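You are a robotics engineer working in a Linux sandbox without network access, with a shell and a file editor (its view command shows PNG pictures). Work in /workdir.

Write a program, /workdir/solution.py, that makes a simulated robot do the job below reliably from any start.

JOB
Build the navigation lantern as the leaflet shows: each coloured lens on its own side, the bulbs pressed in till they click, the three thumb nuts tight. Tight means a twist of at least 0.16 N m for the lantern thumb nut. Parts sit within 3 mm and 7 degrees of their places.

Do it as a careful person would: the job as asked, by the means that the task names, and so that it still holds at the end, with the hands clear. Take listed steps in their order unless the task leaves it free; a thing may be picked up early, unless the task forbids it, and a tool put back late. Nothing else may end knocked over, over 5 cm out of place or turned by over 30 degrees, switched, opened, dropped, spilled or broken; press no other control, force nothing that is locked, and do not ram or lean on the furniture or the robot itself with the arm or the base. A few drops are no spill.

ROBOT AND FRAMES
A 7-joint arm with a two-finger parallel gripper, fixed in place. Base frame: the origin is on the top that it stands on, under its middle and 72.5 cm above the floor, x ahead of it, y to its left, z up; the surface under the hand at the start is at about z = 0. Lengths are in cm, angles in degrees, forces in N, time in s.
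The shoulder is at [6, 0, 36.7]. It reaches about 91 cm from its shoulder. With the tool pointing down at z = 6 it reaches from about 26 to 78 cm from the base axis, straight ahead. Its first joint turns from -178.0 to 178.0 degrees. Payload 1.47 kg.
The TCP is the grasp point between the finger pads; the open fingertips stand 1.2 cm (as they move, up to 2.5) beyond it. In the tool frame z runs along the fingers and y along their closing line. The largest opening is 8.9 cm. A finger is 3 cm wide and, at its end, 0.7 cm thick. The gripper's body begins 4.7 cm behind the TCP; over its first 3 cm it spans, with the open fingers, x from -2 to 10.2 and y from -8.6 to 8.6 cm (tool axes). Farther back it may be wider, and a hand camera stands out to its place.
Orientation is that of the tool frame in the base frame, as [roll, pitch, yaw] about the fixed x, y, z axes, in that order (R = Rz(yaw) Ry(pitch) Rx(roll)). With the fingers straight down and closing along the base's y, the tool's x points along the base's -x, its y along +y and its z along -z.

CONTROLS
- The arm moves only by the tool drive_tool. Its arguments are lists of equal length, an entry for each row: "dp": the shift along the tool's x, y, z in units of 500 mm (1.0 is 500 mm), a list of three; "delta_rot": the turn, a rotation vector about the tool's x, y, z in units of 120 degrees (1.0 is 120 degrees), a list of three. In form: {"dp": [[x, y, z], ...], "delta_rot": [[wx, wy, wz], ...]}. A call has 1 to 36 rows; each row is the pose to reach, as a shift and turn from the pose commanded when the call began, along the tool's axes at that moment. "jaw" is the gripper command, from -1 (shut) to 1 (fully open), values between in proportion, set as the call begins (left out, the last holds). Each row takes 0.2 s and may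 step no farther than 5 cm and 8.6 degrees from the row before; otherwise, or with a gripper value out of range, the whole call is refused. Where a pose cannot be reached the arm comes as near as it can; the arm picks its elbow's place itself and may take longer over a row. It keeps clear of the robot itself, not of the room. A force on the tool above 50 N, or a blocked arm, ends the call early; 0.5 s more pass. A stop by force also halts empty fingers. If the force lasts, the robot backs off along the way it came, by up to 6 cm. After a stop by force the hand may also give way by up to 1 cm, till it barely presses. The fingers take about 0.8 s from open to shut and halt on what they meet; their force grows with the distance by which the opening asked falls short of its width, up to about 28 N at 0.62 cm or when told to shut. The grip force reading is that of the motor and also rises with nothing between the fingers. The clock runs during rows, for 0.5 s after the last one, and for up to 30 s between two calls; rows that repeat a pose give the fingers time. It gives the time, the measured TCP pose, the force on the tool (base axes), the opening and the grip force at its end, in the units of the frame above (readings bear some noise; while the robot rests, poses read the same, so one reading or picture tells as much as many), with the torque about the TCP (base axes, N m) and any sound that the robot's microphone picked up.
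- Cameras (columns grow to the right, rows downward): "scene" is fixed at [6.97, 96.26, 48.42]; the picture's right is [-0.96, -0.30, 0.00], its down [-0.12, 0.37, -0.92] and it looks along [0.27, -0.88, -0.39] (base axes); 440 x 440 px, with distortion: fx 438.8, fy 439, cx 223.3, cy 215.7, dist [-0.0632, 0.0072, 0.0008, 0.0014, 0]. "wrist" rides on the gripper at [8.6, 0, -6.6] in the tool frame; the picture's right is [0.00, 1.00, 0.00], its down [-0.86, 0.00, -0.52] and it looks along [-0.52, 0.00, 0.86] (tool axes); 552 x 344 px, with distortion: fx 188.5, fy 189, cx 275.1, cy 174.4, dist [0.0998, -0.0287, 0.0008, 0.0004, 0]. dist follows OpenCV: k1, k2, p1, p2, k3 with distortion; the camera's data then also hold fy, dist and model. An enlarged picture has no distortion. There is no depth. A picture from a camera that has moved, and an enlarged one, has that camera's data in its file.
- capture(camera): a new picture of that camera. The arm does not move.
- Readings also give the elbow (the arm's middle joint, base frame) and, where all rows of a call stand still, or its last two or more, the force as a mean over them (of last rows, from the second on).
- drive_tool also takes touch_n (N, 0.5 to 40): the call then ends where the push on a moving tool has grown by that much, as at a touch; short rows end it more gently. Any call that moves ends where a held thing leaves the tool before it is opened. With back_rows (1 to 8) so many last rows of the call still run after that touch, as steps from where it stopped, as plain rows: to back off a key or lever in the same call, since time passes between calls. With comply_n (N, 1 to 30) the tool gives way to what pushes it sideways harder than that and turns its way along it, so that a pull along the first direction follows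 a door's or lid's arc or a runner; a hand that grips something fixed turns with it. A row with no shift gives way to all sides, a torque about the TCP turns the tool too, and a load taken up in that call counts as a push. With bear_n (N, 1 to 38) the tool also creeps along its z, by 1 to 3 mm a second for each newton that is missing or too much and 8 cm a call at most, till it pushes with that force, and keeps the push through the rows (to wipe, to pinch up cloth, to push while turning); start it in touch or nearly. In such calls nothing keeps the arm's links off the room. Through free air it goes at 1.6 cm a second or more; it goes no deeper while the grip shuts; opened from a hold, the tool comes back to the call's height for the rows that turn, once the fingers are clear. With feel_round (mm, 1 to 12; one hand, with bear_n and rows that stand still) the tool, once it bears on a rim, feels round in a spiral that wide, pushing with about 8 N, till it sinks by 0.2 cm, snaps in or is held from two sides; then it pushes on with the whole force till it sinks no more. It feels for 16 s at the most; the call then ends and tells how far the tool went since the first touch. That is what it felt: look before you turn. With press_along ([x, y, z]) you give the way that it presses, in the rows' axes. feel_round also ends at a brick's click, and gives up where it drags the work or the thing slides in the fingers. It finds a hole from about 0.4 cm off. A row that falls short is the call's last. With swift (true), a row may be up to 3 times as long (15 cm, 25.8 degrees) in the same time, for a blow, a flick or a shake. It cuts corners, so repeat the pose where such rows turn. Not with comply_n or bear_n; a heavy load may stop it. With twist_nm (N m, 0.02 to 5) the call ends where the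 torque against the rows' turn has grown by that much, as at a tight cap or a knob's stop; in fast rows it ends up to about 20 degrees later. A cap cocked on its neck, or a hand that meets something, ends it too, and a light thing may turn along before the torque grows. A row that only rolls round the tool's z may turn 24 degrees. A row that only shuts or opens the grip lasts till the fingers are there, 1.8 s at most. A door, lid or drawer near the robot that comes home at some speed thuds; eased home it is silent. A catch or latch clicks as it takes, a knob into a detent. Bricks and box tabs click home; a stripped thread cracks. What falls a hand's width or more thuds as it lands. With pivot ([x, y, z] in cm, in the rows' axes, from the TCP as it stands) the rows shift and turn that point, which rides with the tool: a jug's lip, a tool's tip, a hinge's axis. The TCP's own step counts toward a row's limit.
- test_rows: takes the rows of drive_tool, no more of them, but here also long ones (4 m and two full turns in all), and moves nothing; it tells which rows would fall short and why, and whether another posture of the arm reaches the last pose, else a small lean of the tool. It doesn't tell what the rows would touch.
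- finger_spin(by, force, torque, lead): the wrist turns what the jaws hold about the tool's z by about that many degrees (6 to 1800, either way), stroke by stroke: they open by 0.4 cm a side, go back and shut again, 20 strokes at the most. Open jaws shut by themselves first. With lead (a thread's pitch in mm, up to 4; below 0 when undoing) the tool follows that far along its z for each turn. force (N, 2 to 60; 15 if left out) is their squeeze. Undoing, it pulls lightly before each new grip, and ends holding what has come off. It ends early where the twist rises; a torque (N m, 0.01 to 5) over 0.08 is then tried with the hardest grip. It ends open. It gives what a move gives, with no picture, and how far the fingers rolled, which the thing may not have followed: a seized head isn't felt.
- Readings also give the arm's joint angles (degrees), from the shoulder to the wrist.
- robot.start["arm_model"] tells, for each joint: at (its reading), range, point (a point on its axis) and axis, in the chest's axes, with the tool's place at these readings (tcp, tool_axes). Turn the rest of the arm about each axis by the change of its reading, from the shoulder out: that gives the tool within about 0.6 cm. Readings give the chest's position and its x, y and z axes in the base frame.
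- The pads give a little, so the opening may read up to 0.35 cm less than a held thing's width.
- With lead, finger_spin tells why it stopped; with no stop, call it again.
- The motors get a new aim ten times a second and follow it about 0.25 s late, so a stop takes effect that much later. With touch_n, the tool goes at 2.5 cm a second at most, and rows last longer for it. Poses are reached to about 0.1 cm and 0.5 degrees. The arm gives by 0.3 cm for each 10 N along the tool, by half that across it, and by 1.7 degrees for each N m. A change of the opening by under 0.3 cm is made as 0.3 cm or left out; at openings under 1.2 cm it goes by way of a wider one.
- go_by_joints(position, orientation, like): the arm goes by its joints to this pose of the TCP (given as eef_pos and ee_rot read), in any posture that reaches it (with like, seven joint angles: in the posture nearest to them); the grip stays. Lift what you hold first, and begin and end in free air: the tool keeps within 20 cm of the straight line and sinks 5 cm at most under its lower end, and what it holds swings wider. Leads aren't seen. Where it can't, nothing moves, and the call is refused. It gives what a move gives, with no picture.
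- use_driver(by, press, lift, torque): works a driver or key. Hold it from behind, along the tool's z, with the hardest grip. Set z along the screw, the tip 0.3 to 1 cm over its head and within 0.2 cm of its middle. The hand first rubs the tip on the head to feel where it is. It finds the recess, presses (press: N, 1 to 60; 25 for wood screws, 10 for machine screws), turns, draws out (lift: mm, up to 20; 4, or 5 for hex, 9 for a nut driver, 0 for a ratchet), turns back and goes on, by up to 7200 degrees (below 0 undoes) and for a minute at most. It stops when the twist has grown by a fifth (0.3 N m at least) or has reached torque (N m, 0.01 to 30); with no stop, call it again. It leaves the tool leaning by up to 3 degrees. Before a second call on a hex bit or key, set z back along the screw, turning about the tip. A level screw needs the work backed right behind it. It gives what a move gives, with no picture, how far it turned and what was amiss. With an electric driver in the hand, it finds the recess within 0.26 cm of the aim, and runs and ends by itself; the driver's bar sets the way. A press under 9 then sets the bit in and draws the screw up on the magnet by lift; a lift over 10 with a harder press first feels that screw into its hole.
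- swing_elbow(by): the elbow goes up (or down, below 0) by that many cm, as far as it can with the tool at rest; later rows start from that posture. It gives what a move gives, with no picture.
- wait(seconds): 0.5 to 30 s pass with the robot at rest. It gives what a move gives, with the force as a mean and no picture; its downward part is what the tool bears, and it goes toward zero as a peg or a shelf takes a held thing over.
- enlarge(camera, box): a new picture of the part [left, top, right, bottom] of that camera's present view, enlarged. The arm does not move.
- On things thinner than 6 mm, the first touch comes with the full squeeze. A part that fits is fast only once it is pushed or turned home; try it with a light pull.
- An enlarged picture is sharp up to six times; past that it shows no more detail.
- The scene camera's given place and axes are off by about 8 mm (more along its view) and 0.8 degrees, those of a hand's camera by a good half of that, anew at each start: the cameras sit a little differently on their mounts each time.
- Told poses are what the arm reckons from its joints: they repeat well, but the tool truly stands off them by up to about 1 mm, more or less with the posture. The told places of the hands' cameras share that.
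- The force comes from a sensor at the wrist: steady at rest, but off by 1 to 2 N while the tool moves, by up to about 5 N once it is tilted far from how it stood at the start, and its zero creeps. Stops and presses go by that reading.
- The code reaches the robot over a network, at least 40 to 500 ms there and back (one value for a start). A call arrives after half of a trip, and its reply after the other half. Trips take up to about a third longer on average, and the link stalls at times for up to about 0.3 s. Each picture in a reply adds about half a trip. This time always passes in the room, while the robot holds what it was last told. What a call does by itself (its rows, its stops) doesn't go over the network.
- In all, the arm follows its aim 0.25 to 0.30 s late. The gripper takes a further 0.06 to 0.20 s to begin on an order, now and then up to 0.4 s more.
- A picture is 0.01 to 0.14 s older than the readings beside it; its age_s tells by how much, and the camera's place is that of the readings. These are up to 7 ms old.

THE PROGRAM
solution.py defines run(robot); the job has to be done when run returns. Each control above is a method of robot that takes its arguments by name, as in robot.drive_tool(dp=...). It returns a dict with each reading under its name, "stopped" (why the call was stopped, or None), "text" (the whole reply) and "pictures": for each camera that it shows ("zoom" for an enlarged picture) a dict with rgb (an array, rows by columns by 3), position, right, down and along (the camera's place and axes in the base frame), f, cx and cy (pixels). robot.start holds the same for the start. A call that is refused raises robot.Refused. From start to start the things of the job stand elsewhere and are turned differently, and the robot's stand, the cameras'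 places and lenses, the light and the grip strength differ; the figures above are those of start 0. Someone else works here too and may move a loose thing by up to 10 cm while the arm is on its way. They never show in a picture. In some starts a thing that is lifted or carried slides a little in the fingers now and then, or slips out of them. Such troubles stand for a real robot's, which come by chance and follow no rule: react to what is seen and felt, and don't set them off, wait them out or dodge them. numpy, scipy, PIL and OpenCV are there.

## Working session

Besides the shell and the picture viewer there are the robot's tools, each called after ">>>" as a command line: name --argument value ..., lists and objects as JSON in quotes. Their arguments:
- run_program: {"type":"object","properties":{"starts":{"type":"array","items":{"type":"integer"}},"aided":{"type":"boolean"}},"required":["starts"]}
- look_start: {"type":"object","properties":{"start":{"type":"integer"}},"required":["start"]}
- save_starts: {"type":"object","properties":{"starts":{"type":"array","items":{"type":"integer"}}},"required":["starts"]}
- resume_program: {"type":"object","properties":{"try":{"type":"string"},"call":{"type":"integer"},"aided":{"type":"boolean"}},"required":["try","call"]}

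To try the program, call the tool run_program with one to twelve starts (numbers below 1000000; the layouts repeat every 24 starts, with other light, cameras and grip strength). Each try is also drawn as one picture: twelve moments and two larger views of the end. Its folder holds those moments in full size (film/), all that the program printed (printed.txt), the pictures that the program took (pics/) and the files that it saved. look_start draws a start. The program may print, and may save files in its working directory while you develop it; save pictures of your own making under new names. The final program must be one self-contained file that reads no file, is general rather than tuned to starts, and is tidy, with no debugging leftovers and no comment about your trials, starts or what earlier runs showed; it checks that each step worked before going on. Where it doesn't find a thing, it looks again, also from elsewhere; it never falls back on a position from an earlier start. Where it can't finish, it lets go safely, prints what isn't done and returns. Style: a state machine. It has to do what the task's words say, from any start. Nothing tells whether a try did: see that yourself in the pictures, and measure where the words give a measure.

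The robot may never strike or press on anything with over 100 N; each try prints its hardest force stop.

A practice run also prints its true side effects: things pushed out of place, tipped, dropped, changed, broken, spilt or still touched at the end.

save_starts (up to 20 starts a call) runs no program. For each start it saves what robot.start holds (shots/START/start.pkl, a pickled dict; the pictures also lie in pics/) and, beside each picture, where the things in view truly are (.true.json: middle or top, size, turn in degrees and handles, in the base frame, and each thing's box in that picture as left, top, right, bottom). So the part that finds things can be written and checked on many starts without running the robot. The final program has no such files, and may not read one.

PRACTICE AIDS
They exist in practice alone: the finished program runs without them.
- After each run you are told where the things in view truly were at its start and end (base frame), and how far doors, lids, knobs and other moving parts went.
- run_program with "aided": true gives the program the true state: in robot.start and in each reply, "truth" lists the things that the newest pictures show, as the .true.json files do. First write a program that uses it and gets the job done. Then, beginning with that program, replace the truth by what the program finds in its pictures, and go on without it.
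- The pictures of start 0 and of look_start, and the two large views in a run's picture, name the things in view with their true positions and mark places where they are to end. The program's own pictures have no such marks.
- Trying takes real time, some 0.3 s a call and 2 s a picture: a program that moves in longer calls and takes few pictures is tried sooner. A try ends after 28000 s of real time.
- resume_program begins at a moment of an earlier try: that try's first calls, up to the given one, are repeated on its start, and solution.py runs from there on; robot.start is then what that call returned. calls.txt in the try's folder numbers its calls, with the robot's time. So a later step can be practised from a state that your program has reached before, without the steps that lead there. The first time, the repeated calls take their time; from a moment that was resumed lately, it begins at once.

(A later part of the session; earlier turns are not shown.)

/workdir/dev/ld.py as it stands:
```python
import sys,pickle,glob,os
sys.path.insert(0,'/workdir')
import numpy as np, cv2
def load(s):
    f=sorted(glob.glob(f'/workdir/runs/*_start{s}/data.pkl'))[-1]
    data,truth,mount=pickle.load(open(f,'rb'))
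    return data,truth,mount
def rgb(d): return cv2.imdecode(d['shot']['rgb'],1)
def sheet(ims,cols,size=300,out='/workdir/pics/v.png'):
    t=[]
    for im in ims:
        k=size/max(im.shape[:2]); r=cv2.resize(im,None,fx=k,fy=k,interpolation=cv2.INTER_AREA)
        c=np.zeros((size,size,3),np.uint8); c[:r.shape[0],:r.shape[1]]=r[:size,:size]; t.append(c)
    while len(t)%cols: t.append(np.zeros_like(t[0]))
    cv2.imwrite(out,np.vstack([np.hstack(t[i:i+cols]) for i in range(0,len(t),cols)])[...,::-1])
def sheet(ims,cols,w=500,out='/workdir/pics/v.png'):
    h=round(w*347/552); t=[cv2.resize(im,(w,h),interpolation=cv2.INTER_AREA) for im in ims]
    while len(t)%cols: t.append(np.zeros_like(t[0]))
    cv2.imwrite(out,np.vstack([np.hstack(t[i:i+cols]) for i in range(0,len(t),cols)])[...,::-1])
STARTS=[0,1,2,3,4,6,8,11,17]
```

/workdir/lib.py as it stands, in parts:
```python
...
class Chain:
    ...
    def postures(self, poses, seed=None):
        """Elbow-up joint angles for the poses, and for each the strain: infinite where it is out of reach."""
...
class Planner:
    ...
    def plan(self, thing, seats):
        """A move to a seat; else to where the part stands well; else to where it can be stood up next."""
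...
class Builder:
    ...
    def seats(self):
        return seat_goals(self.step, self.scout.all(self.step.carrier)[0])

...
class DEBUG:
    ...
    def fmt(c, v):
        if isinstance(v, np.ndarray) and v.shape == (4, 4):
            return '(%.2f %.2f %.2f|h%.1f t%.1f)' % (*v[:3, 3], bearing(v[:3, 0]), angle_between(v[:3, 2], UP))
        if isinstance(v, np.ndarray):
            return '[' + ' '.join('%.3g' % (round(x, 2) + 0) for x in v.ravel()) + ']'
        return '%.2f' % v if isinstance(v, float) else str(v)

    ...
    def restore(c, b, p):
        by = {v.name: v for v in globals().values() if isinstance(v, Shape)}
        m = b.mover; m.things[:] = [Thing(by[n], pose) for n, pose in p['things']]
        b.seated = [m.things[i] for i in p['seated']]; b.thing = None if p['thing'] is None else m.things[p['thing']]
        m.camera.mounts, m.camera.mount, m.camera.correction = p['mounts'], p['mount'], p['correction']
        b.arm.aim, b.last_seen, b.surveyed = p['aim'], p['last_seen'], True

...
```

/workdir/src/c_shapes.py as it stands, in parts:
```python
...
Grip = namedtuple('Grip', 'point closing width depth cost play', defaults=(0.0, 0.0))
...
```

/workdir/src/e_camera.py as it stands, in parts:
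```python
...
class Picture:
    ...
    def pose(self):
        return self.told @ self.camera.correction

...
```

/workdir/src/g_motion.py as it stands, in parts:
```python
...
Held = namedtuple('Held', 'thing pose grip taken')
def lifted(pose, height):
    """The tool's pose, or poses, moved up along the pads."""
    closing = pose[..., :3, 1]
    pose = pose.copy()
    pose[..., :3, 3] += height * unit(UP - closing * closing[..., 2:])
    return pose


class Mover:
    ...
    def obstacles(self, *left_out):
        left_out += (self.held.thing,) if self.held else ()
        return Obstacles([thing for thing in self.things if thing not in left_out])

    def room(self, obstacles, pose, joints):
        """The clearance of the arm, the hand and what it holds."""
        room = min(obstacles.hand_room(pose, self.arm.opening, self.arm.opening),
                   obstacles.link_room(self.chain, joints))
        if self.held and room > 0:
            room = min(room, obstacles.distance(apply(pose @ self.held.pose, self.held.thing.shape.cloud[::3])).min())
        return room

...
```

View /workdir/pics/v.png

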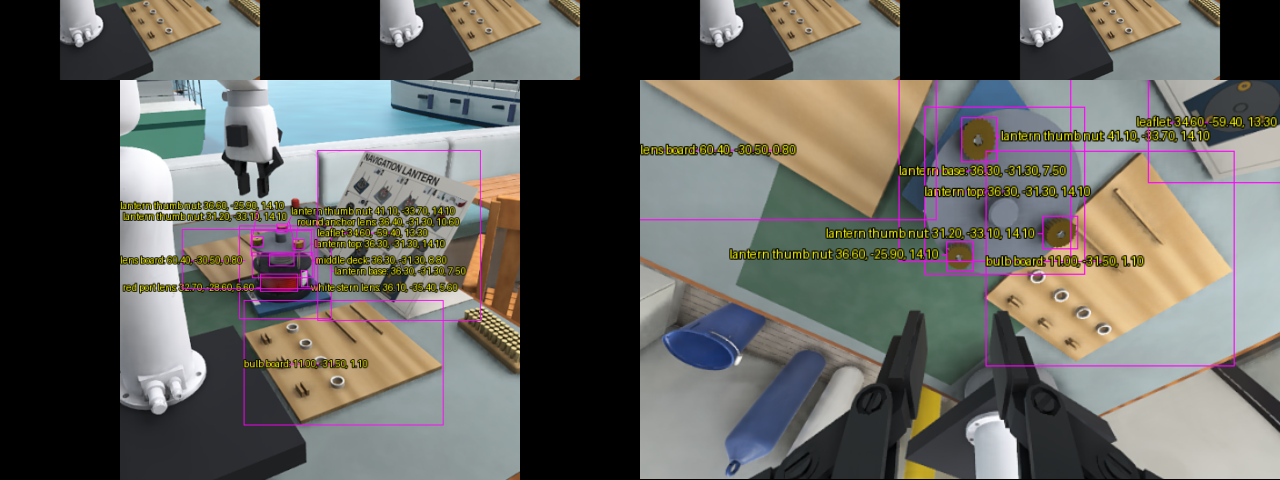

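```bash
cd /workdir/dev; cat > rp.py <<'E'
from off import *
import pickle
class R:
    class Refused(Exception): pass
def builder(run,k):
    d=glob.glob(f'/workdir/runs/{run}')[0]; s=int(d.split('start')[-1])
    r=R(); r.start=pickle.load(open(f'/workdir/shots/{s%24}/start.pkl','rb'))
    b=Builder(r); p=pickle.load(open(d+'/points.pkl','rb'))[k]; DEBUG.restore(b,p)
    b.arm.pose=b.arm.aim; b.arm.joints=p['joints']; b.arm.opening=p['opening']
    if p['held']: i,pose,g=p['held']; b.mover.held=Held(b.mover.things[i],pose,Grip(*g),pose)
    return b
E
cat > t2.py <<'E'
from rp import *
b=builder('023_start0',2); mv=b.mover; ob=mv.obstacles()
print(DEBUG.fmt(b.arm.aim),b.arm.joints,[round(mv.room(ob,lifted(b.arm.aim,h),b.arm.joints),2) for h in range(0,17,2)])
b=builder('023_start0',15); th=b.thing; m=b.planner.plan(th,b.seats()); pick=th.pose@m.grasp
print(DEBUG.fmt(pick), b.arm.chain.postures([pick,lifted(pick,4.5)]), b.arm.joints, b.arm.chain.low,b.arm.chain.high)
print(b.arm.robot.start['arm_model']['range'])
E
OMP_NUM_THREADS=1 python t2.py; grep -h "out of reach" ../runs/*/printed.txt | cut -c1-300 | sort | uniq | head -5
```

```text
(34.00 9.10 12.14|h-1.6 t179.8) [ 39.3  -5.  -22.6 164.4  -5.4  20.4  23.4] [np.float64(1.6), np.float64(1.65), np.float64(1.75), np.float64(1.97), 3.0, 3.0, 3.0, 3.0, 3.0]
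(20.36 -10.31 6.18|h-90.0 t170.0) (array([[-28.584,   2.002,   0.   , 176.199,  52.631,  11.012,   8.933],
       [-39.681, -20.195,   0.   , 181.368,  17.375,  26.391,  34.238]]), array([0.055, 0.98 ])) [-46.  -16.7  10.  180.5  27.3  24.8  27.9] [-169.  -54. -169.   12. -169.  -89. -171.] [169. 103. 169. 182. 169. 172. 171.]
[[-175.0, 175.0], [-116.0, 118.0], [-175.0, 175.0], [-3.0, 181.0], [-175.0, 175.0], [-95.0, 178.0], [-175.0, 175.0]]
 [5.98, -19.27, 18.05] [-179.9, 0.0, 0.0] F [0.3, -0.4, 0.2] T [0.06, 0.04, 0.0] op 8.89 0.1 1.0s/0.7r ["out of reach, approached as far as the arm can: row 2 (row 2: the arm would meet the robot's body; short by 0.4 cm and 0.0 degrees)"]
 [6.02, -19.35, 18.38] [180.0, 0.0, -90.1] F [0.1, -0.4, 0.3] T [0.05, 0.02, 0.01] op 8.89 0.1 1.1s/0.8r ["out of reach, approached as far as the arm can: row 2 (row 2: the arm would meet the robot's body; short by 0.7 cm and 0.0 degrees)"]
LIN [22, 0, 12] [24.92, 0.04, 11.99] [39.2, -45.2, -68.1, 180.1, -68.0, 44.8, 129.4] pred [ 25.9 -55.  -63.8 186.8 -68.4  52.2 123.6] ["out of reach, approached as far as the arm can: row 1 (row 1: the arm would meet the robot's body; short by 2.9 cm and 1.0 degrees)"]
out of reach, approached as far as the arm can: row 1 (row 1: the arm would meet the robot's body; short by 1.4 cm and 8.0 degrees)
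out of reach, approached as far as the arm can: row 13 (row 13: joint 7 at its end (1 is at the shoulder); short by 2.0 cm and 4.0 degrees)
```

```bash
cd /workdir && ls -la . src dev && wc -l src/* && cat dev/mk.sh dev/ed.py dev/lg.sh
```

```text
.:
total 220
drwxr-xr-x  8 agent agent  4096 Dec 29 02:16 .
drwxr-xr-x 22 root  root   4096 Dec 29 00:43 ..
drwxr-xr-x  2 agent agent  4096 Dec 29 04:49 dev
-rw-r--r--  1 agent agent 90827 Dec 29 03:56 lib.py
drwxr-xr-x  2 agent agent  4096 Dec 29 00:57 pics
drwxr-xr-x 37 agent agent  4096 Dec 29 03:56 runs
drwxr-xr-x 26 agent agent  4096 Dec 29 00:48 shots
-rw-r--r--  1 agent agent 90827 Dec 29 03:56 solution.py
drwxr-xr-x  2 agent agent  4096 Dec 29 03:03 src
drwxr-xr-x  3 agent agent  4096 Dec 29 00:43 start0
-rw-r--r--  1 agent agent   570 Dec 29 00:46 tl.py

dev:
total 400
drwxr-xr-x 2 agent agent  4096 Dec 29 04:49 .
drwxr-xr-x 8 agent agent  4096 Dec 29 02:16 ..
-rw-r--r-- 1 agent agent  2378 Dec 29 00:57 ba0.py
-rw-r--r-- 1 agent agent  2320 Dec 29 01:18 ba1.py
-rw-r--r-- 1 agent agent  1106 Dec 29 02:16 cal.py
-rw-r--r-- 1 agent agent   440 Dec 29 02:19 cal0.pkl
-rw-r--r-- 1 agent agent   440 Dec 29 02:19 cal1.pkl
-rw-r--r-- 1 agent agent   440 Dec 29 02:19 cal11.pkl
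-rw-r--r-- 1 agent agent   440 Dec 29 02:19 cal17.pkl
-rw-r--r-- 1 agent agent   440 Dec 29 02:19 cal2.pkl
-rw-r--r-- 1 agent agent  1706 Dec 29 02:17 cal2.py
-rw-r--r-- 1 agent agent   440 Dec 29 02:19 cal3.pkl
-rw-r--r-- 1 agent agent  1008 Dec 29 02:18 cal3.py
-rw-r--r-- 1 agent agent   440 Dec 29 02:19 cal4.pkl
-rw-r--r-- 1 agent agent  1340 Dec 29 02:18 cal4.py
-rw-r--r-- 1 agent agent  1171 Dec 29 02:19 cal5.py
-rw-r--r-- 1 agent agent   440 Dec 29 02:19 cal6.pkl
-rw-r--r-- 1 agent agent   440 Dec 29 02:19 cal8.pkl
-rw-r--r-- 1 agent agent  2640 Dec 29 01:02 chain.py
-rw-r--r-- 1 agent agent  2053 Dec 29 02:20 col.py
-rw-r--r-- 1 agent agent  3049 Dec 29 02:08 collect.py
-rw-r--r-- 1 agent agent  3062 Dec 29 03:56 debug.py
-rw-r--r-- 1 agent agent   209 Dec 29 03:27 ed.py
-rw-r--r-- 1 agent agent  2252 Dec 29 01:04 exp.py
-rw-r--r-- 1 agent agent  1217 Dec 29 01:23 exp2.py
-rw-r--r-- 1 agent agent  1742 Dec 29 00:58 geo1.py
-rw-r--r-- 1 agent agent  1152 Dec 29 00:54 grid.py
-rw-r--r-- 1 agent agent   965 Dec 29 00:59 kin0.py
-rw-r--r-- 1 agent agent  1038 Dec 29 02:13 ld.py
-rw-r--r-- 1 agent agent  1214 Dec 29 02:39 lf.py
-rwxr-xr-x 1 agent agent   238 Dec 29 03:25 lg.sh
-rwxr-xr-x 1 agent agent   265 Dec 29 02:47 mk.sh
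-rw-r--r-- 1 agent agent  2603 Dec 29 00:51 mot.py
-rw-r--r-- 1 agent agent 67655 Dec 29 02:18 obs.pkl
-rw-r--r-- 1 agent agent  1717 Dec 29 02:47 off.py
-rw-r--r-- 1 agent agent  1835 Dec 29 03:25 ov.py
-rw-r--r-- 1 agent agent  2376 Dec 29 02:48 parts0.pkl
-rw-r--r-- 1 agent agent  2376 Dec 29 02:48 parts1.pkl
-rw-r--r-- 1 agent agent  2376 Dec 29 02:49 parts11.pkl
-rw-r--r-- 1 agent agent  2376 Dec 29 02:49 parts17.pkl
-rw-r--r-- 1 agent agent  2540 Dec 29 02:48 parts2.pkl
-rw-r--r-- 1 agent agent  2376 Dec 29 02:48 parts3.pkl
-rw-r--r-- 1 agent agent  2376 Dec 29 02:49 parts4.pkl
-rw-r--r-- 1 agent agent  2376 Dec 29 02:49 parts6.pkl
-rw-r--r-- 1 agent agent  2376 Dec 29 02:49 parts8.pkl
-rw-r--r-- 1 agent agent   278 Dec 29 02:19 pb0.pkl
-rw-r--r-- 1 agent agent   278 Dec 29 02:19 pb1.pkl
-rw-r--r-- 1 agent agent   278 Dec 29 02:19 pb11.pkl
-rw-r--r-- 1 agent agent   278 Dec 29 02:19 pb17.pkl
-rw-r--r-- 1 agent agent   278 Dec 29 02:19 pb2.pkl
-rw-r--r-- 1 agent agent   278 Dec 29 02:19 pb3.pkl
-rw-r--r-- 1 agent agent   278 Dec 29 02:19 pb4.pkl
-rw-r--r-- 1 agent agent   278 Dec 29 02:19 pb6.pkl
-rw-r--r-- 1 agent agent   278 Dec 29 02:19 pb8.pkl
-rw-r--r-- 1 agent agent   440 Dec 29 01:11 pk.py
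-rw-r--r-- 1 agent agent  1989 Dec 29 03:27 pl.py
-rw-r--r-- 1 agent agent   389 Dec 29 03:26 pl2.py
-rw-r--r-- 1 agent agent   515 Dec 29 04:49 rp.py
-rw-r--r-- 1 agent agent   524 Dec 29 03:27 rs.py
-rw-r--r-- 1 agent agent  1065 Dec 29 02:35 sc1.py
-rw-r--r-- 1 agent agent  1682 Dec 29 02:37 sc2.py
-rw-r--r-- 1 agent agent 36715 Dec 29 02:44 sc3.pkl
-rw-r--r-- 1 agent agent  1702 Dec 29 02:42 sc3.py
-rw-r--r-- 1 agent agent   922 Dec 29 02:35 scenery0.pkl
-rw-r--r-- 1 agent agent   922 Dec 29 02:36 scenery1.pkl
-rw-r--r-- 1 agent agent   922 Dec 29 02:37 scenery11.pkl
-rw-r--r-- 1 agent agent   922 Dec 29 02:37 scenery17.pkl
-rw-r--r-- 1 agent agent   922 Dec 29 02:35 scenery2.pkl
-rw-r--r-- 1 agent agent   922 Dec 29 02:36 scenery3.pkl
-rw-r--r-- 1 agent agent   922 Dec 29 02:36 scenery4.pkl
-rw-r--r-- 1 agent agent   922 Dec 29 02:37 scenery6.pkl
-rw-r--r-- 1 agent agent   922 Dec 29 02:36 scenery8.pkl
-rw-r--r-- 1 agent agent   471 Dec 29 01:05 sheet.py
-rw-r--r-- 1 agent agent   195 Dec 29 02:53 t1.py
-rw-r--r-- 1 agent agent   452 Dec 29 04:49 t2.py
-rw-r--r-- 1 agent agent  1026 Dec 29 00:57 vis0.py

src:
total 116
drwxr-xr-x 2 agent agent  4096 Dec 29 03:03 .
drwxr-xr-x 8 agent agent  4096 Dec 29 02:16 ..
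-rw-r--r-- 1 agent agent  2661 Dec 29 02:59 a_head.py
-rw-r--r-- 1 agent agent  7926 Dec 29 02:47 b_arm.py
-rw-r--r-- 1 agent agent 14102 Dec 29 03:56 c_shapes.py
-rw-r--r-- 1 agent agent  3247 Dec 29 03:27 d_world.py
-rw-r--r-- 1 agent agent  3947 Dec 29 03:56 e_camera.py
-rw-r--r-- 1 agent agent  9642 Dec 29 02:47 f_fit.py
-rw-r--r-- 1 agent agent  6487 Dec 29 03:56 g_motion.py
-rw-r--r-- 1 agent agent 10171 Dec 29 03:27 h_scout.py
-rw-r--r-- 1 agent agent 10478 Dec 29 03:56 i_plan.py
-rw-r--r-- 1 agent agent  1489 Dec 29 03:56 j_steps.py
-rw-r--r-- 1 agent agent  4703 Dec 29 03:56 k_hand.py
-rw-r--r-- 1 agent agent 12912 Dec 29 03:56 l_build.py
   96 src/a_head.py
  155 src/b_arm.py
  250 src/c_shapes.py
   75 src/d_world.py
   81 src/e_camera.py
  161 src/f_fit.py
  120 src/g_motion.py
  190 src/h_scout.py
  190 src/i_plan.py
   26 src/j_steps.py
   91 src/k_hand.py
  279 src/l_build.py
 1714 total
#!/bin/bash
# lib.py always; "d": solution.py with logging; "f": final solution.py
cd /workdir; cat src/[a-z]_*.py dev/debug.py > lib.py
if [ "$1" = d ]; then cp lib.py solution.py; fi
if [ "$1" = f ]; then cat src/[a-z]_*.py | grep -v '# DEBUG$' > solution.py; fi
def sub(f,a,b):
    f='/workdir/src/'+[n for n in __import__('os').listdir('/workdir/src') if n.startswith(f)][0]
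    s=open(f).read(); assert s.count(a)==1,(f,a,s.count(a)); open(f,'w').write(s.replace(a,b))
#!/bin/bash
# lg.sh RUN from-regex count
sed -E "s/ joints allow a turn about the tool's z of: \[[^]]*\]//" /workdir/runs/$1*/log.txt | grep -vE '> .* op [0-9.]+$' | awk -v r="$2" 'f||$0~r{f=1;print}' | head -${3:-60} | cut -c1-${4:-170}
```

```bash
cd /workdir && cat src/a_* src/b_* src/c_*
```

```text
"""Builds the navigation lantern as its leaflet shows.

The wrist camera is calibrated on the lantern's base, and every thing is found by fitting the edges of its known
shape to pictures. A state machine then takes the leaflet's steps in order: find a part, plan a grasp (setting the
part down to grasp it anew where need be), pick it, check it in the fingers, seat it by touch and check it again.

Lengths are in cm and angles in degrees. A pose is a 4 x 4 matrix.
"""
import itertools
import math
from collections import Counter, namedtuple
from enum import Enum

import cv2
import numpy as np
from numpy.linalg import inv, norm
from scipy.ndimage import gaussian_filter1d
from scipy.spatial import cKDTree
from scipy.spatial.transform import Rotation


class Setback(Exception):
    """A step did not work and may be tried again."""


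class Stuck(Exception):
    """The job cannot be finished."""


# ---------------------------------------------------------------------------------------------------------- poses

def rigid(position=(0, 0, 0), turn=(0, 0, 0)):
    """The pose of a position and a rotation vector."""
    pose = np.eye(4)
    pose[:3, :3] = cv2.Rodrigues(np.radians(np.array(turn, float)))[0]
    pose[:3, 3] = position
    return pose


def shift(x=0.0, y=0.0, z=0.0):
    return rigid((x, y, z))


def roll(angle):
    return rigid(turn=(angle, 0, 0))


def pitch(angle):
    return rigid(turn=(0, angle, 0))


def spin(angle):
    return rigid(turn=(0, 0, angle))


def apply(pose, points):
    return np.asarray(points, float) @ pose[:3, :3].T + pose[:3, 3]


def unit(vectors):
    return vectors / (norm(vectors, axis=-1, keepdims=True) + 1e-12)


def polar(radius, angle, z=0.0):
    radius, angle, z = np.broadcast_arrays(radius, np.radians(angle), z)
    return np.stack([radius * np.cos(angle), radius * np.sin(angle), z], -1)


def bearing(vector):
    return math.degrees(math.atan2(vector[1], vector[0]))


def angle_between(a, b):
    return np.degrees(np.arccos(np.clip(np.sum(unit(a) * unit(b), -1), -1, 1)))


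def turn_of(pose):
    return Rotation.from_matrix(pose[:3, :3]).as_rotvec(degrees=True)


def gap(a, b):
    """The distance and the angle between two poses."""
    step = inv(a) @ b
    return norm(step[:3, 3]), norm(turn_of(step))


def line(a, b, step, turn=7.5):
    """Evenly spaced poses after a, up to and including b."""
    distance, angle = gap(a, b)
    count = max(1, math.ceil(distance / step - 1e-6), math.ceil(angle / turn))
    way = inv(a) @ b
    return [a @ rigid(way[:3, 3] * k / count, turn_of(way) * k / count) for k in range(1, count + 1)]


UP = np.array([0.0, 0.0, 1.0])
DOWN = roll(180)


# ------------------------------------------------------------------------------------------------------------ arm

FULL_OPENING = 8.89


def tip_reach(opening):
    """How far the fingertips, which swing on links, stand beyond the TCP."""
    return math.sqrt(5.5 ** 2 - (opening / 2 - 0.9) ** 2) - 3.0


def hand_boxes(narrow, wide):
    """The hand in the tool frame, its fingers anywhere between two openings: low corners, high corners, margins."""
    near, far = sorted([tip_reach(narrow), tip_reach(wide)])
    inner, outer = narrow / 2, wide / 2
    finger = [(1.5, inner, outer + 0.75, near - 1.3, far, 0.1),
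              (1.5, inner, outer + 1.3, near - 4.1, far - 1.3, 0.15),
              (1.5, inner, outer + 2.0, near - 5.4, far - 3.8, 0.3),
              (0.8, inner + 1, min(outer + 3.6, 8.6), -6.0, far - 4.8, 0.3),
              (0.8, inner + 1, min(outer + 5.2, 8.6), -7.5, far - 5.8, 0.3)]
    boxes = [(-x, y0, z0, x, y1, z1, margin) for x, a, b, z0, z1, margin in finger for y0, y1 in ((a, b), (-b, -a))]
    boxes += [(-2.4, -5.3, -8.3, 2.4, 5.3, -4.7, 0.3),
              (-3.75, -5.3, -15.3, 3.75, 5.3, -8.3, 0.4),
              (-5.7, -1.8, -12.0, -3.4, 1.8, -8.2, 0.5),
              (7.2, -1.5, -10.2, 11.0, 1.5, -6.3, 0.6),
              (3.5, -1.5, -13.0, 8.2, 1.5, -9.0, 0.5),
              (-4.6, -4.6, -30.0, 4.6, 4.6, -15.3, 1.0)]
    boxes = np.array(boxes)
    return boxes[:, :3], boxes[:, 3:6], boxes[:, 6]


class Chain:
    """The arm's kinematics, for many postures at once."""

    def __init__(self, start):
        model, chest = start['arm_model'], np.array(start['chest position'])
        self.at = np.array(model['at'])
        self.axes = unit(np.array(model['axis']))
        self.points = np.array(model['point']) + chest
        self.shoulder = self.points[0]
        self.tool = rigid(np.array(model['tcp']) + chest, turn_of(np.array(model['tool_axes']).T))
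        self.low, self.high = np.array(model['range']).T + [[6, 62, 6, 15, 6, 6, 4], [-6, -15, -6, 1, -6, -6, -4]]

    def forward(self, joints):
        """The tool's poses, and a point on each joint's axis with its direction."""
        link = np.tile(np.eye(4), (len(joints), 1, 1))
        points, axes = [], []
        for point, axis, angle in zip(self.points, self.axes, np.radians(joints - self.at).T):
            points.append(link[:, :3, :3] @ point + link[:, :3, 3])
            axes.append(link[:, :3, :3] @ axis)
            cross, angle = np.cross(np.eye(3), axis), angle[:, None, None]
            link[:, :3, :3] = link[:, :3, :3] @ (np.eye(3) + np.sin(angle) * cross + (1 - np.cos(angle)) * cross @ cross)
            link[:, :3, 3] = points[-1] - link[:, :3, :3] @ point
        return link @ self.tool, np.stack(points, 1), np.stack(axes, 1)

    def postures(self, poses, seed=None):
        """Elbow-up joint angles for the poses, and for each the strain: infinite where it is out of reach."""
        poses = np.reshape(poses, (-1, 4, 4))
        joints = self.first_guess(poses) if seed is None else np.tile(seed, (len(poses), 1))
        for _ in range(20):
            at, points, axes = self.forward(joints)
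            twist = Rotation.from_matrix(poses[:, :3, :3] @ at[:, :3, :3].transpose(0, 2, 1)).as_rotvec()
            error = np.concatenate([poses[:, :3, 3] - at[:, :3, 3], 20 * twist], 1)
            if abs(error).max() < 0.01:
                break
            slope = np.concatenate([np.cross(axes, at[:, None, :3, 3] - points), 20 * axes], 2)
            slope[:, 2] = 0
            step = np.degrees(slope @ np.linalg.solve(slope.transpose(0, 2, 1) @ slope + np.eye(6), error[..., None]))
            joints = joints + step[..., 0] * np.minimum(1, 25 / (abs(step).max(1) + 1e-9))
        if seed is None:
            joints[:, 6] = (joints[:, 6] + 180) % 360 - 180
        room = np.minimum(joints - self.low, self.high - joints)
        strain = np.clip(1 - room / [20, 15, 20, 6, 20, 20, 25], 0, 1).sum(1) + abs(joints[:, 6]) / 400
        return joints, np.where((room.min(1) > 0) & (norm(error, axis=1) < 0.1), strain, np.inf)

    def first_guess(self, poses):
        wrist = poses[:, :3, 3] - 20 * poses[:, :3, 2] - self.shoulder
        stretch = np.clip((norm(wrist[:, :2], axis=1) - 20) / 50, 0, 1)
        joints = np.zeros((len(poses), 7))
        joints[:, 0] = np.degrees(np.arctan2(wrist[:, 1], wrist[:, 0]))
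        joints[:, 1], joints[:, 3] = 70 * stretch ** 2 - 10, 170 - 110 * stretch
        joints[:, 5] = 180 - joints[:, 1] - joints[:, 3]
        turn = self.forward(joints)[0][:, :3, :3].transpose(0, 2, 1) @ poses[:, :3, :3]
        joints[:, 6] = np.degrees(np.arctan2(turn[:, 1, 0] - turn[:, 0, 1], turn[:, 0, 0] + turn[:, 1, 1]))
        return joints


class Arm:
    """Drives the robot, and keeps its newest readings and the pose last commanded (the aim)."""

    def __init__(self, robot):
        self.robot = robot
        self.chain = Chain(robot.start)
        self.read(robot.start)
        self.aim = self.pose

    def read(self, reply):
        self.pose = rigid(reply['eef_pos'], Rotation.from_euler('xyz', reply['ee_rot'], True).as_rotvec(True))
        self.joints = np.array(reply['joint angles'])
        self.opening = reply['opening']
        self.force = np.array(reply.get('mean force', reply['ft_force']))
        self.text = reply['text']
        DEBUG.reply(reply)  # DEBUG
        return reply

    def rows(self, poses, **options):
        steps = [inv(self.aim) @ pose for pose in poses]
        return self.read(self.robot.drive_tool(dp=[list(step[:3, 3] / 50) for step in steps],
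                                               delta_rot=[list(turn_of(step) / 120) for step in steps], **options))

    def drive(self, waypoints, step=4.6, **options):
        """Goes through the waypoints in straight lines; False if it ended early."""
        poses = [pose for a, b in zip([self.aim] + waypoints, waypoints) for pose in line(a, b, step)]
        for first in range(0, len(poses), 20):
            part = poses[first:first + 20]
            reply = self.rows(part, **options)
            if reply['stopped'] or 'stopped in row' in self.text or 'out of reach' in self.text:
                self.halt_on([self.aim] + part)
                return False
            self.aim = part[-1]
            if 'snap' in self.text and gap(self.aim, self.pose)[0] > 0.2:
                self.halt_on(part)
                return False
        return True

    def halt_on(self, poses):
        """After an early end the aim lies on the path, beside the tool."""
        path = [pose for a, b in zip(poses, poses[1:] + poses[-1:]) for pose in [a] + line(a, b, 0.03)]
        nearest = min(path, key=lambda pose: norm(pose[:3, 3] - self.pose[:3, 3]))
        distance, angle = gap(nearest, self.pose)
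        self.aim = nearest if distance < 0.25 and angle < 1.5 else self.pose

    def settle(self, pose, joints):
        """Takes a pose by the joints, which makes the aim exact and undoes any drift of the elbow."""
        try:
            self.read(self.robot.go_by_joints(
                position=list(pose[:3, 3]), like=list(joints),
                orientation=list(Rotation.from_matrix(pose[:3, :3]).as_euler('xyz', True))))
        except self.robot.Refused:
            return False
        self.aim = pose if gap(pose, self.pose)[0] < 0.3 else self.pose
        return True

    def jaw(self, opening):
        self.rows([self.aim], jaw=float(np.clip(2 * opening / FULL_OPENING - 1, -1, 1)))

    def rest(self):
        self.read(self.robot.wait(seconds=0.5))

    def screw(self, angle, torque):
        """Turns the nut between the fingers clockwise: how far they rolled, and whether it took the torque."""
        reply = self.read(self.robot.finger_spin(by=float(angle), torque=torque, lead=THREAD_PITCH * 10))
        self.aim = self.pose
        return reply['fingers rolled'], 'rose to the torque' in self.text


# --------------------------------------------------------------------------------------------------------- shapes

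# A tint weighs the logarithms of red, green and blue so that it is higher on a thing than beside it. Its steps
# depend neither on the exposure nor on the colour cast.
WHITE, DARK, RED, GREEN = (0, 0, 1), (-0.3, -0.4, -0.3), (0.6, -0.6, 0), (-0.6, 0.6, 0)
BRASS, YELLOW, BLUE, SLATE, WOOD = (0.3, 0.4, -1), (0, 1, -1), (-1, 0, 1), (-1, -2, 2), (1, 0, -1)
LIGHT, ANY = (0.5, 0.5, 0), (0, 0, 0)

BOARD_TOP, PLATE_TOP, FLOOR_TOP, SOCKET_TOP = 0.9, 1.2, 3.4, 4.6
DECK_SEAT, DECK_TOP, TOP_SEAT, NUT_SEAT, ROD_TOP = 7.9, 8.4, 12.9, 13.4, 15.0
ROD_RADIUS, SOCKET_RADIUS, SCREEN_RADIUS, THREAD_PITCH = 5.4, 2.8, 2.76, 0.1
RODS = (0.0, 112.5, -112.5)
PORT, STERN, STARBOARD = 56.25, 180.0, -56.25
HOLDERS = [(-11.0, y) for y in (-7.5, 0.5, 8.5)]
CUPS = [(-5.0, y) for y in (-8.5, -2.5, 3.5, 9.5)]


def spread(a, b, spacing):
    return np.linspace(a, b, max(2, math.ceil(abs(b - a) / spacing) + 1))


def block(xs, ys, zs, spacing=0.4):
    """Points on the faces of a box."""
    grid = np.stack(np.meshgrid(*[spread(*span, spacing) for span in (xs, ys, zs)], indexing='ij'), -1)
    outside = np.ones(grid.shape[:3], bool)
    outside[1:-1, 1:-1, 1:-1] = False
    return grid[outside]


def tube(inner, outer, low, high, half=180.0, at=(0, 0), spacing=0.4):
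    """Points on the faces of a tube, or of its sector within half degrees of the x axis."""
    rings = [polar(r, spread(-half, half, math.degrees(spacing / max(r, 0.2))), z)
             for r in spread(inner, outer, spacing) for z in spread(low, high, spacing)
             if r in (inner, outer) or z in (low, high)]
    return np.concatenate(rings) + [at[0], at[1], 0]


def edge(points, face, side, tint, marking):
    """Rows that describe an edge: point, the normals of the two faces that meet there, tint, and a flag.

    A marking shows whenever its first face is in view; any other edge shows only as part of the outline.
    """
    return np.hstack([points, *[np.broadcast_to(v, points.shape) for v in (face, side, tint)],
                      np.full((len(points), 1), float(marking))])


def around(radius, half=180.0):
    count = int(np.clip(radius * half / 8, 24, 60))
    return (np.arange(count) + 0.5) / count * 2 * half - half


def rim(radius, z, tint, face=1, side=1, marking=False, half=180.0, at=(0, 0)):
    """A round edge between a flat face (1 up, -1 down) and a curved one (1 outward, -1 inward)."""
    angles = around(radius, half)
    return edge(polar(radius, angles, z) + [at[0], at[1], 0], face * UP, side * polar(1, angles), tint, marking)


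def flank(radius, heights, tint, half=180.0, at=(0, 0)):
    """The lines along a cylinder, two of which are its outline from any side."""
    angles = np.arange(-half + 5, half, 10)
    return np.concatenate([edge(polar(radius, angles, z) + [at[0], at[1], 0], polar(1, angles - 5),
                                polar(1, angles + 5), tint, False) for z in heights])


def band(radius, z, side, tint):
    """The border of a stripe round a cylinder."""
    angles = around(radius)
    return edge(polar(radius, angles, z), polar(1, angles), side * UP, tint, True)


def straight(a, b, face, side, tint, marking=False, count=12):
    return edge(np.linspace(a, b, count + 2)[1:-1], face, side, tint, marking)


def rectangle(xs, ys, z, tint, face=1, marking=False, counts=(12, 12)):
    """The four edges of a level face."""
    return np.concatenate(
        [straight((xs[0], y, z), (xs[1], y, z), face * UP, (0, s, 0), tint, marking, counts[0])
         for y, s in zip(ys, (-1, 1))] +
        [straight((x, ys[0], z), (x, ys[1], z), face * UP, (s, 0, 0), tint, marking, counts[1])
         for x, s in zip(xs, (-1, 1))])


def ring_face(inner, outer, z, tint, face=1, half=180.0, at=(0, 0)):
    return np.concatenate([rim(outer, z, tint, face, 1, True, half, at), rim(inner, z, tint, face, -1, True, half, at)])


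def brick(xs, ys, zs, tint):
    """The twelve edges of a box."""
    return np.concatenate([rectangle(xs, ys, z, tint, face, counts=(12, 3)) for z, face in zip(zs, (-1, 1))] +
                          [straight((x, y, zs[0]), (x, y, zs[1]), (s, 0, 0), (0, t, 0), tint)
                           for x, s in zip(xs, (-1, 1)) for y, t in zip(ys, (-1, 1))])


# A paint bounds the logarithms of red over green, green over blue, and green. Its patch has a size and a height.
Paint = namedtuple('Paint', 'low high size height')
# A grip: a point between the pads, their closing line, the width there, how far the tips should pass the point,
# a cost that ranks it, and by how much the width may shrink as a part taken askew turns in the fingers.
Grip = namedtuple('Grip', 'point closing width depth cost play', defaults=(0.0, 0.0))


class Shape:
    """A kind of thing. Its own z is up, and zero at its foot.

    It has points on its surface, edges and a paint to find it by, the ways it may lie (rests), the ways to grip it,
    and the turns that leave it alike. A round shape is alike in any turn about its z; a slab is a flat top.
    """

    def __init__(self, name, solids, edges, paint, rests=(), grips=(), alike=(), round_=False, slab=None):
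        self.name, self.paint, self.grips, self.round, self.slab = name, paint, list(grips), round_, slab
        self.cloud, self.edges = np.concatenate(solids), np.concatenate(edges)
        self.middle = (self.cloud.min(0) + self.cloud.max(0)) / 2
        self.radius = norm(self.cloud - self.middle, axis=1).max()
        self.rests = [np.eye(4)] + list(rests)
        self.alike = [shift(*self.middle) @ turn @ shift(*-self.middle) for turn in [np.eye(4), *alike]]

    def lying(self, turn, spot):
        """The pose in which it is so turned and touches the level of the spot, its middle right over the spot."""
        foot = 0.0 if self.slab else apply(turn, self.cloud)[:, 2].min()
        return shift(*(spot - apply(turn, self.middle) * [1, 1, 0] - foot * UP)) @ turn

    def standard(self, pose):
        """Of the poses that look like this one the most upright, made quite upright if it nearly is."""
        pose = max((pose @ turn for turn in self.alike), key=lambda other: other[2, 2])
        axis, middle = pose[:3, 2], apply(pose, self.middle)
        tilt = angle_between(axis, UP)
        if tilt < math.degrees(0.12 / self.radius):
            turn = spin(bearing(pose[:3, 0]))
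        elif self.round:
            turn = spin(bearing(axis)) @ pitch(tilt)
        else:
            return pose
        return shift(*middle) @ turn @ shift(*-self.middle)


def across(z, width, depth, cost=0.0):
    """Grips across the z axis from all sides."""
    return [Grip(z * UP, polar(1, angle), width, depth, cost) for angle in range(0, 180, 15)]


def sector_lens(name, half, tint, paint, markings=()):
    edges = list(markings) + [flank(5.6, spread(0.5, 4.0, 0.5), tint, half)]
    edges += [rim(r, z, tint, face, side, half=half - 1) for r, side in ((5.2, -1), (5.6, 1))
              for z, face in ((0, -1), (4.5, 1))]
    for end in (-half, half):
        along = polar(1, end + math.copysign(90, end))
        edges += [straight(polar(5.2, end, z), polar(5.6, end, z), face * UP, along, tint, count=3)
                  for z, face in ((0, -1), (4.5, 1))]
        edges += [straight(polar(r, end), polar(r, end, 4.5), polar(side, end), along, tint)
                  for r, side in ((5.2, -1), (5.6, 1))]
    grips = [Grip(polar(5.28, angle, 3.9), polar(1, angle), 0.64, 0.9, abs(angle) / 25) for angle in range(-30, 31, 10)]
    return Shape(name, [tube(5.2, 5.6, 0, 4.5, half)], edges, paint, [pitch(90), pitch(-90)], grips, [roll(180)])


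def disc(name, tint, solids, edges, paint, grips):
    holes = [rim(0.36, 0.5, ANY, 1, -1, True, at=polar(ROD_RADIUS, angle)) for angle in RODS]
    return Shape(name, [tube(0, 6.6, 0, 0.5)] + solids, [rim(6.6, 0.5, tint), rim(6.6, 0, tint, -1)] + holes + edges,
                 paint, grips=grips)


def board(name, rails, solids, edges):
    border = block((-14, 14), (-13, 13), (BOARD_TOP, BOARD_TOP))
    return Shape(name, [border[(abs(border[:, :2]) > [13.9, 12.9]).any(1)]] + solids +
                 [block((x - 0.2, x + 0.2), (-0.2, 11.8), (1.2, 1.6)) for x in rails],
                 [rectangle((-14, 14), (-13, 13), z, WOOD, face, counts=(24, 24))
                  for z, face in ((BOARD_TOP, 1), (0.1, -1))] + edges,
                 Paint((0.1, 0.24, 4.8), (0.26, 0.45, 5.5), 16, 1), slab=(14, 13, BOARD_TOP))


def lantern_base():
    sockets = [polar(SOCKET_RADIUS, angle) for angle in (PORT, STERN, STARBOARD)]
    rods = [polar(ROD_RADIUS, angle) for angle in RODS]
    border = block((-8.5, 8.5), (-8, 8), (PLATE_TOP, PLATE_TOP))
    solids = [border[(abs(border[:, :2]) > [8.4, 7.9]).any(1)], tube(0, 6.5, 3.0, FLOOR_TOP, spacing=0.5),
              tube(6.4, 6.5, 1.6, 3.0), tube(4.85, 5.95, 3.9, 4.0), tube(0, 0.8, 4.1, 4.2)]
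    solids += [tube(0.8, 1.13, 3.8, SOCKET_TOP, at=at) for at in sockets]
    solids += [tube(0.3, 0.3, 4.0, ROD_TOP, at=at, spacing=0.3) for at in rods]
    solids += [apply(spin(angle), block((2.85, 4.25), (-0.5, 0.5), (4.2, 5.0))) for angle in RODS]
    rings = [ring_face(0.775, 1.125, SOCKET_TOP, WHITE, at=at) for at in sockets]
    plate = [rectangle((7.0, 8.35), (-4.55, 4.55), PLATE_TOP, (0.6, 0, 0), marking=True, counts=(4, 16)),
             rectangle((-8.5, 8.5), (-8, 8), PLATE_TOP + 0.05, BLUE, counts=(24, 24)),
             rectangle((-8.5, 8.5), (-8, 8), 0.25, BLUE, -1, counts=(24, 24))]
    blue = Paint((-0.55, -0.36, 4.2), (-0.26, -0.16, 5.1), 13, 1.2)
    return (Shape('lantern base', solids, rings + plate, blue, slab=(8.5, 8, PLATE_TOP)),
            Shape('sockets', solids, rings, WHITE_PAINT))


def leaflet():
    """A sloping sheet, known by its border and its dark pictures."""
    pictures = [(y, x) for x in (21.3, 12.8, 4.3) for y in (15.2, 5.1, -5.0, -15.0)][:9] + [(2.6, 5.0)]
    edges = np.concatenate([rectangle((0, 29.7), (-21, 21), 0, ANY, marking=True),
                            rectangle((1.2, 7.8), (-15.8, -9.4), 0, DARK, marking=True)] +
                           [rim(2.3, 0, DARK, marking=True, at=(x, y))[::2] for y, x in pictures])
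    slope = shift(z=0.4) @ pitch(-60)
    edges[:, :9] = np.hstack([apply(slope, edges[:, :3]), apply(pitch(-60), edges[:, 3:6]),
                              apply(pitch(-60), edges[:, 6:9])])
    return Shape('leaflet', [apply(slope, block((-0.4, 29.7), (-21, 21), (0, 0), 0.7))], [edges],
                 Paint((-0.04, -0.01, 4.9), (0.05, 0.09, 5.45), 16, 12))


WHITE_PAINT = Paint((-0.035, -0.04, 5.33), (0.07, 0.12, 6), 3, 4)
BASE, SOCKETS = lantern_base()
LEAFLET = leaflet()
LENS_BOARD = board('lens board', (3.0, 9.0), [], [])
PARTS_BOARD = board(
    'parts board', (3.85, 9.85),
    [tube(0.81, 1.17, 1.3, 1.7, at=at) for at in CUPS] +
    [block((x + s * 0.3, x + s * 0.68), (y - 1.2, y + 1.2), (1.3, 2.2)) for x, y in HOLDERS for s in (-1, 1)],
    [ring_face(0.81, 1.17, 1.7, WHITE, at=at) for at in CUPS])
CUP_RINGS = Shape('cups', [PARTS_BOARD.cloud], [PARTS_BOARD.edges[PARTS_BOARD.edges[:, 12] > 0]], WHITE_PAINT)
BRUSH = Shape(
    'brush', [block((-8.3, 8.3), (-3.1, 3.1), (0, 2), 0.6), block((-7.7, 7.7), (-2.5, 2.5), (2, 4.6), 0.6)],
    [rim(0.47, 4.4, LIGHT, marking=True, at=(1.19 * i, 1.25 * (j - 1.5)))[(i + j) % 4::4]
     for i in range(-6, 7) for j in range(4)], Paint((-0.08, 0.12, 4.9), (0.08, 1.5, 6), 7, 4.4))
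BULB = Shape(
    'bulb', [tube(0, 0.7, 0, 1.6), tube(0, 0.8, 1.6, 3.6)],
    [band(0.81, z + s * 0.15, s, YELLOW) for z in (2.05, 2.6, 3.15) for s in (-1, 1)] +
    [flank(0.81, (2.0, 2.1, 2.55, 2.65, 3.1, 3.2), ANY), flank(0.8, (1.75, 2.33, 2.88, 3.42), WHITE),
     flank(0.7, (0.25, 0.6, 0.95, 1.3), ANY), band(0.8, 1.6, -1, ANY), rim(0.78, 3.56, WHITE), rim(0.68, 0.02, ANY, -1)],
    Paint((-0.08, 0.2, 5.1), (0.085, 2, 6), 1, 2), [pitch(a) for a in (90, 70, 110, 180)],
    across(2.6, 1.6, 0.6) + [Grip(1.8 * UP, UP, 3.6, 0.55, 1.0)], round_=True)
SCREEN = Shape(
    'light screen', [block((-1.85, 1.85), (-0.15, 0.15), (0, 4.3))],
    [rectangle((-1.85, 1.85), (-0.15, 0.15), 4.3, BLUE, marking=True, counts=(12, 4)),
     brick((-1.85, 1.85), (-0.15, 0.15), (0, 4.3), ANY)],
    Paint((-0.12, -0.12, 4.2), (0.22, 0.32, 4.9), 2, 2.5), [roll(90)],
    [Grip(3.5 * UP, np.array([0, 1, 0]), 0.3, 0.7, 0), Grip(3.2 * UP, np.array([1, 0, 0]), 3.7, 0.7, 1.5)],
    [spin(180), roll(180), pitch(180)])
RED_LENS = sector_lens('red port lens', 47.25, RED, Paint((0.7, -0.2, 3), (3, 0.7, 5), 3, 3.3))
GREEN_LENS = sector_lens('green starboard lens', 47.25, GREEN, Paint((-3, 0.35, 3.8), (-0.48, 2, 6), 3, 3.3))
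WHITE_LENS = sector_lens('white stern lens', 58.5, ANY, WHITE_PAINT,
                         [ring_face(5.2, 5.6, z, WHITE, face, 57.5) for z, face in ((0, -1), (4.5, 1))])
DECK = disc('middle deck', DARK, [tube(2.9, 3.15, 0.8, 0.9), tube(0.8, 1.13, 0.9, 1.9)],
            [ring_face(0.775, 1.125, 1.9, WHITE)], Paint((-0.12, -0.15, 3.5), (0.05, 0.03, 4.55), 7, 2),
            across(1.3, 2.2, 0.6))
ROUND_LENS = Shape(
    'round anchor lens', [tube(2.38, 2.8, 0, 4.5)],
    [ring_face(2.38, 2.8, 4.5, WHITE), ring_face(2.38, 2.8, 0, WHITE, -1), rim(2.8, 0, ANY, -1),
     flank(2.8, spread(0.9, 3.6, 0.3), ANY)], WHITE_PAINT, [pitch(90), pitch(13)], across(3.4, 5.6, 1.0),
    [roll(180)], round_=True)
TOP = disc('lantern top', SLATE, [tube(0, 1.2, 0.9, 2.5)], [rim(1.17, 2.47, ANY), flank(1.2, (1.0, 1.5, 2.0), ANY)],
           Paint((-0.13, -0.16, 4.5), (0.01, -0.025, 5.2), 7, 2), across(1.6, 2.4, 0.7))
NUT = Shape(
    'thumb nut', [tube(0.33, 0.73, 0, 0.4), tube(0.33, 1.2, 0.4, 1.5)],
    [rim(1.16, 1.5, BRASS), rim(1.16, 0.4, BRASS, -1), flank(1.18, spread(0.55, 1.35, 0.2), BRASS),
     rim(0.32, 1.5, ANY, 1, -1, True), rim(0.32, 0, ANY, -1, -1, True), rim(0.72, 0, ANY, -1, 1, True)],
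    Paint((0.08, 0.55, 3.5), (0.6, 2, 5.1), 1.3, 1.8), [pitch(a) for a in (90, 25, 50, 135, 180)],
    across(0.95, 2.35, 0.55) + across(1.25, 2.35, 0.4, 1.0) + [Grip(0.75 * UP, UP, 1.5, 0.6, 1.5)], round_=True)
```

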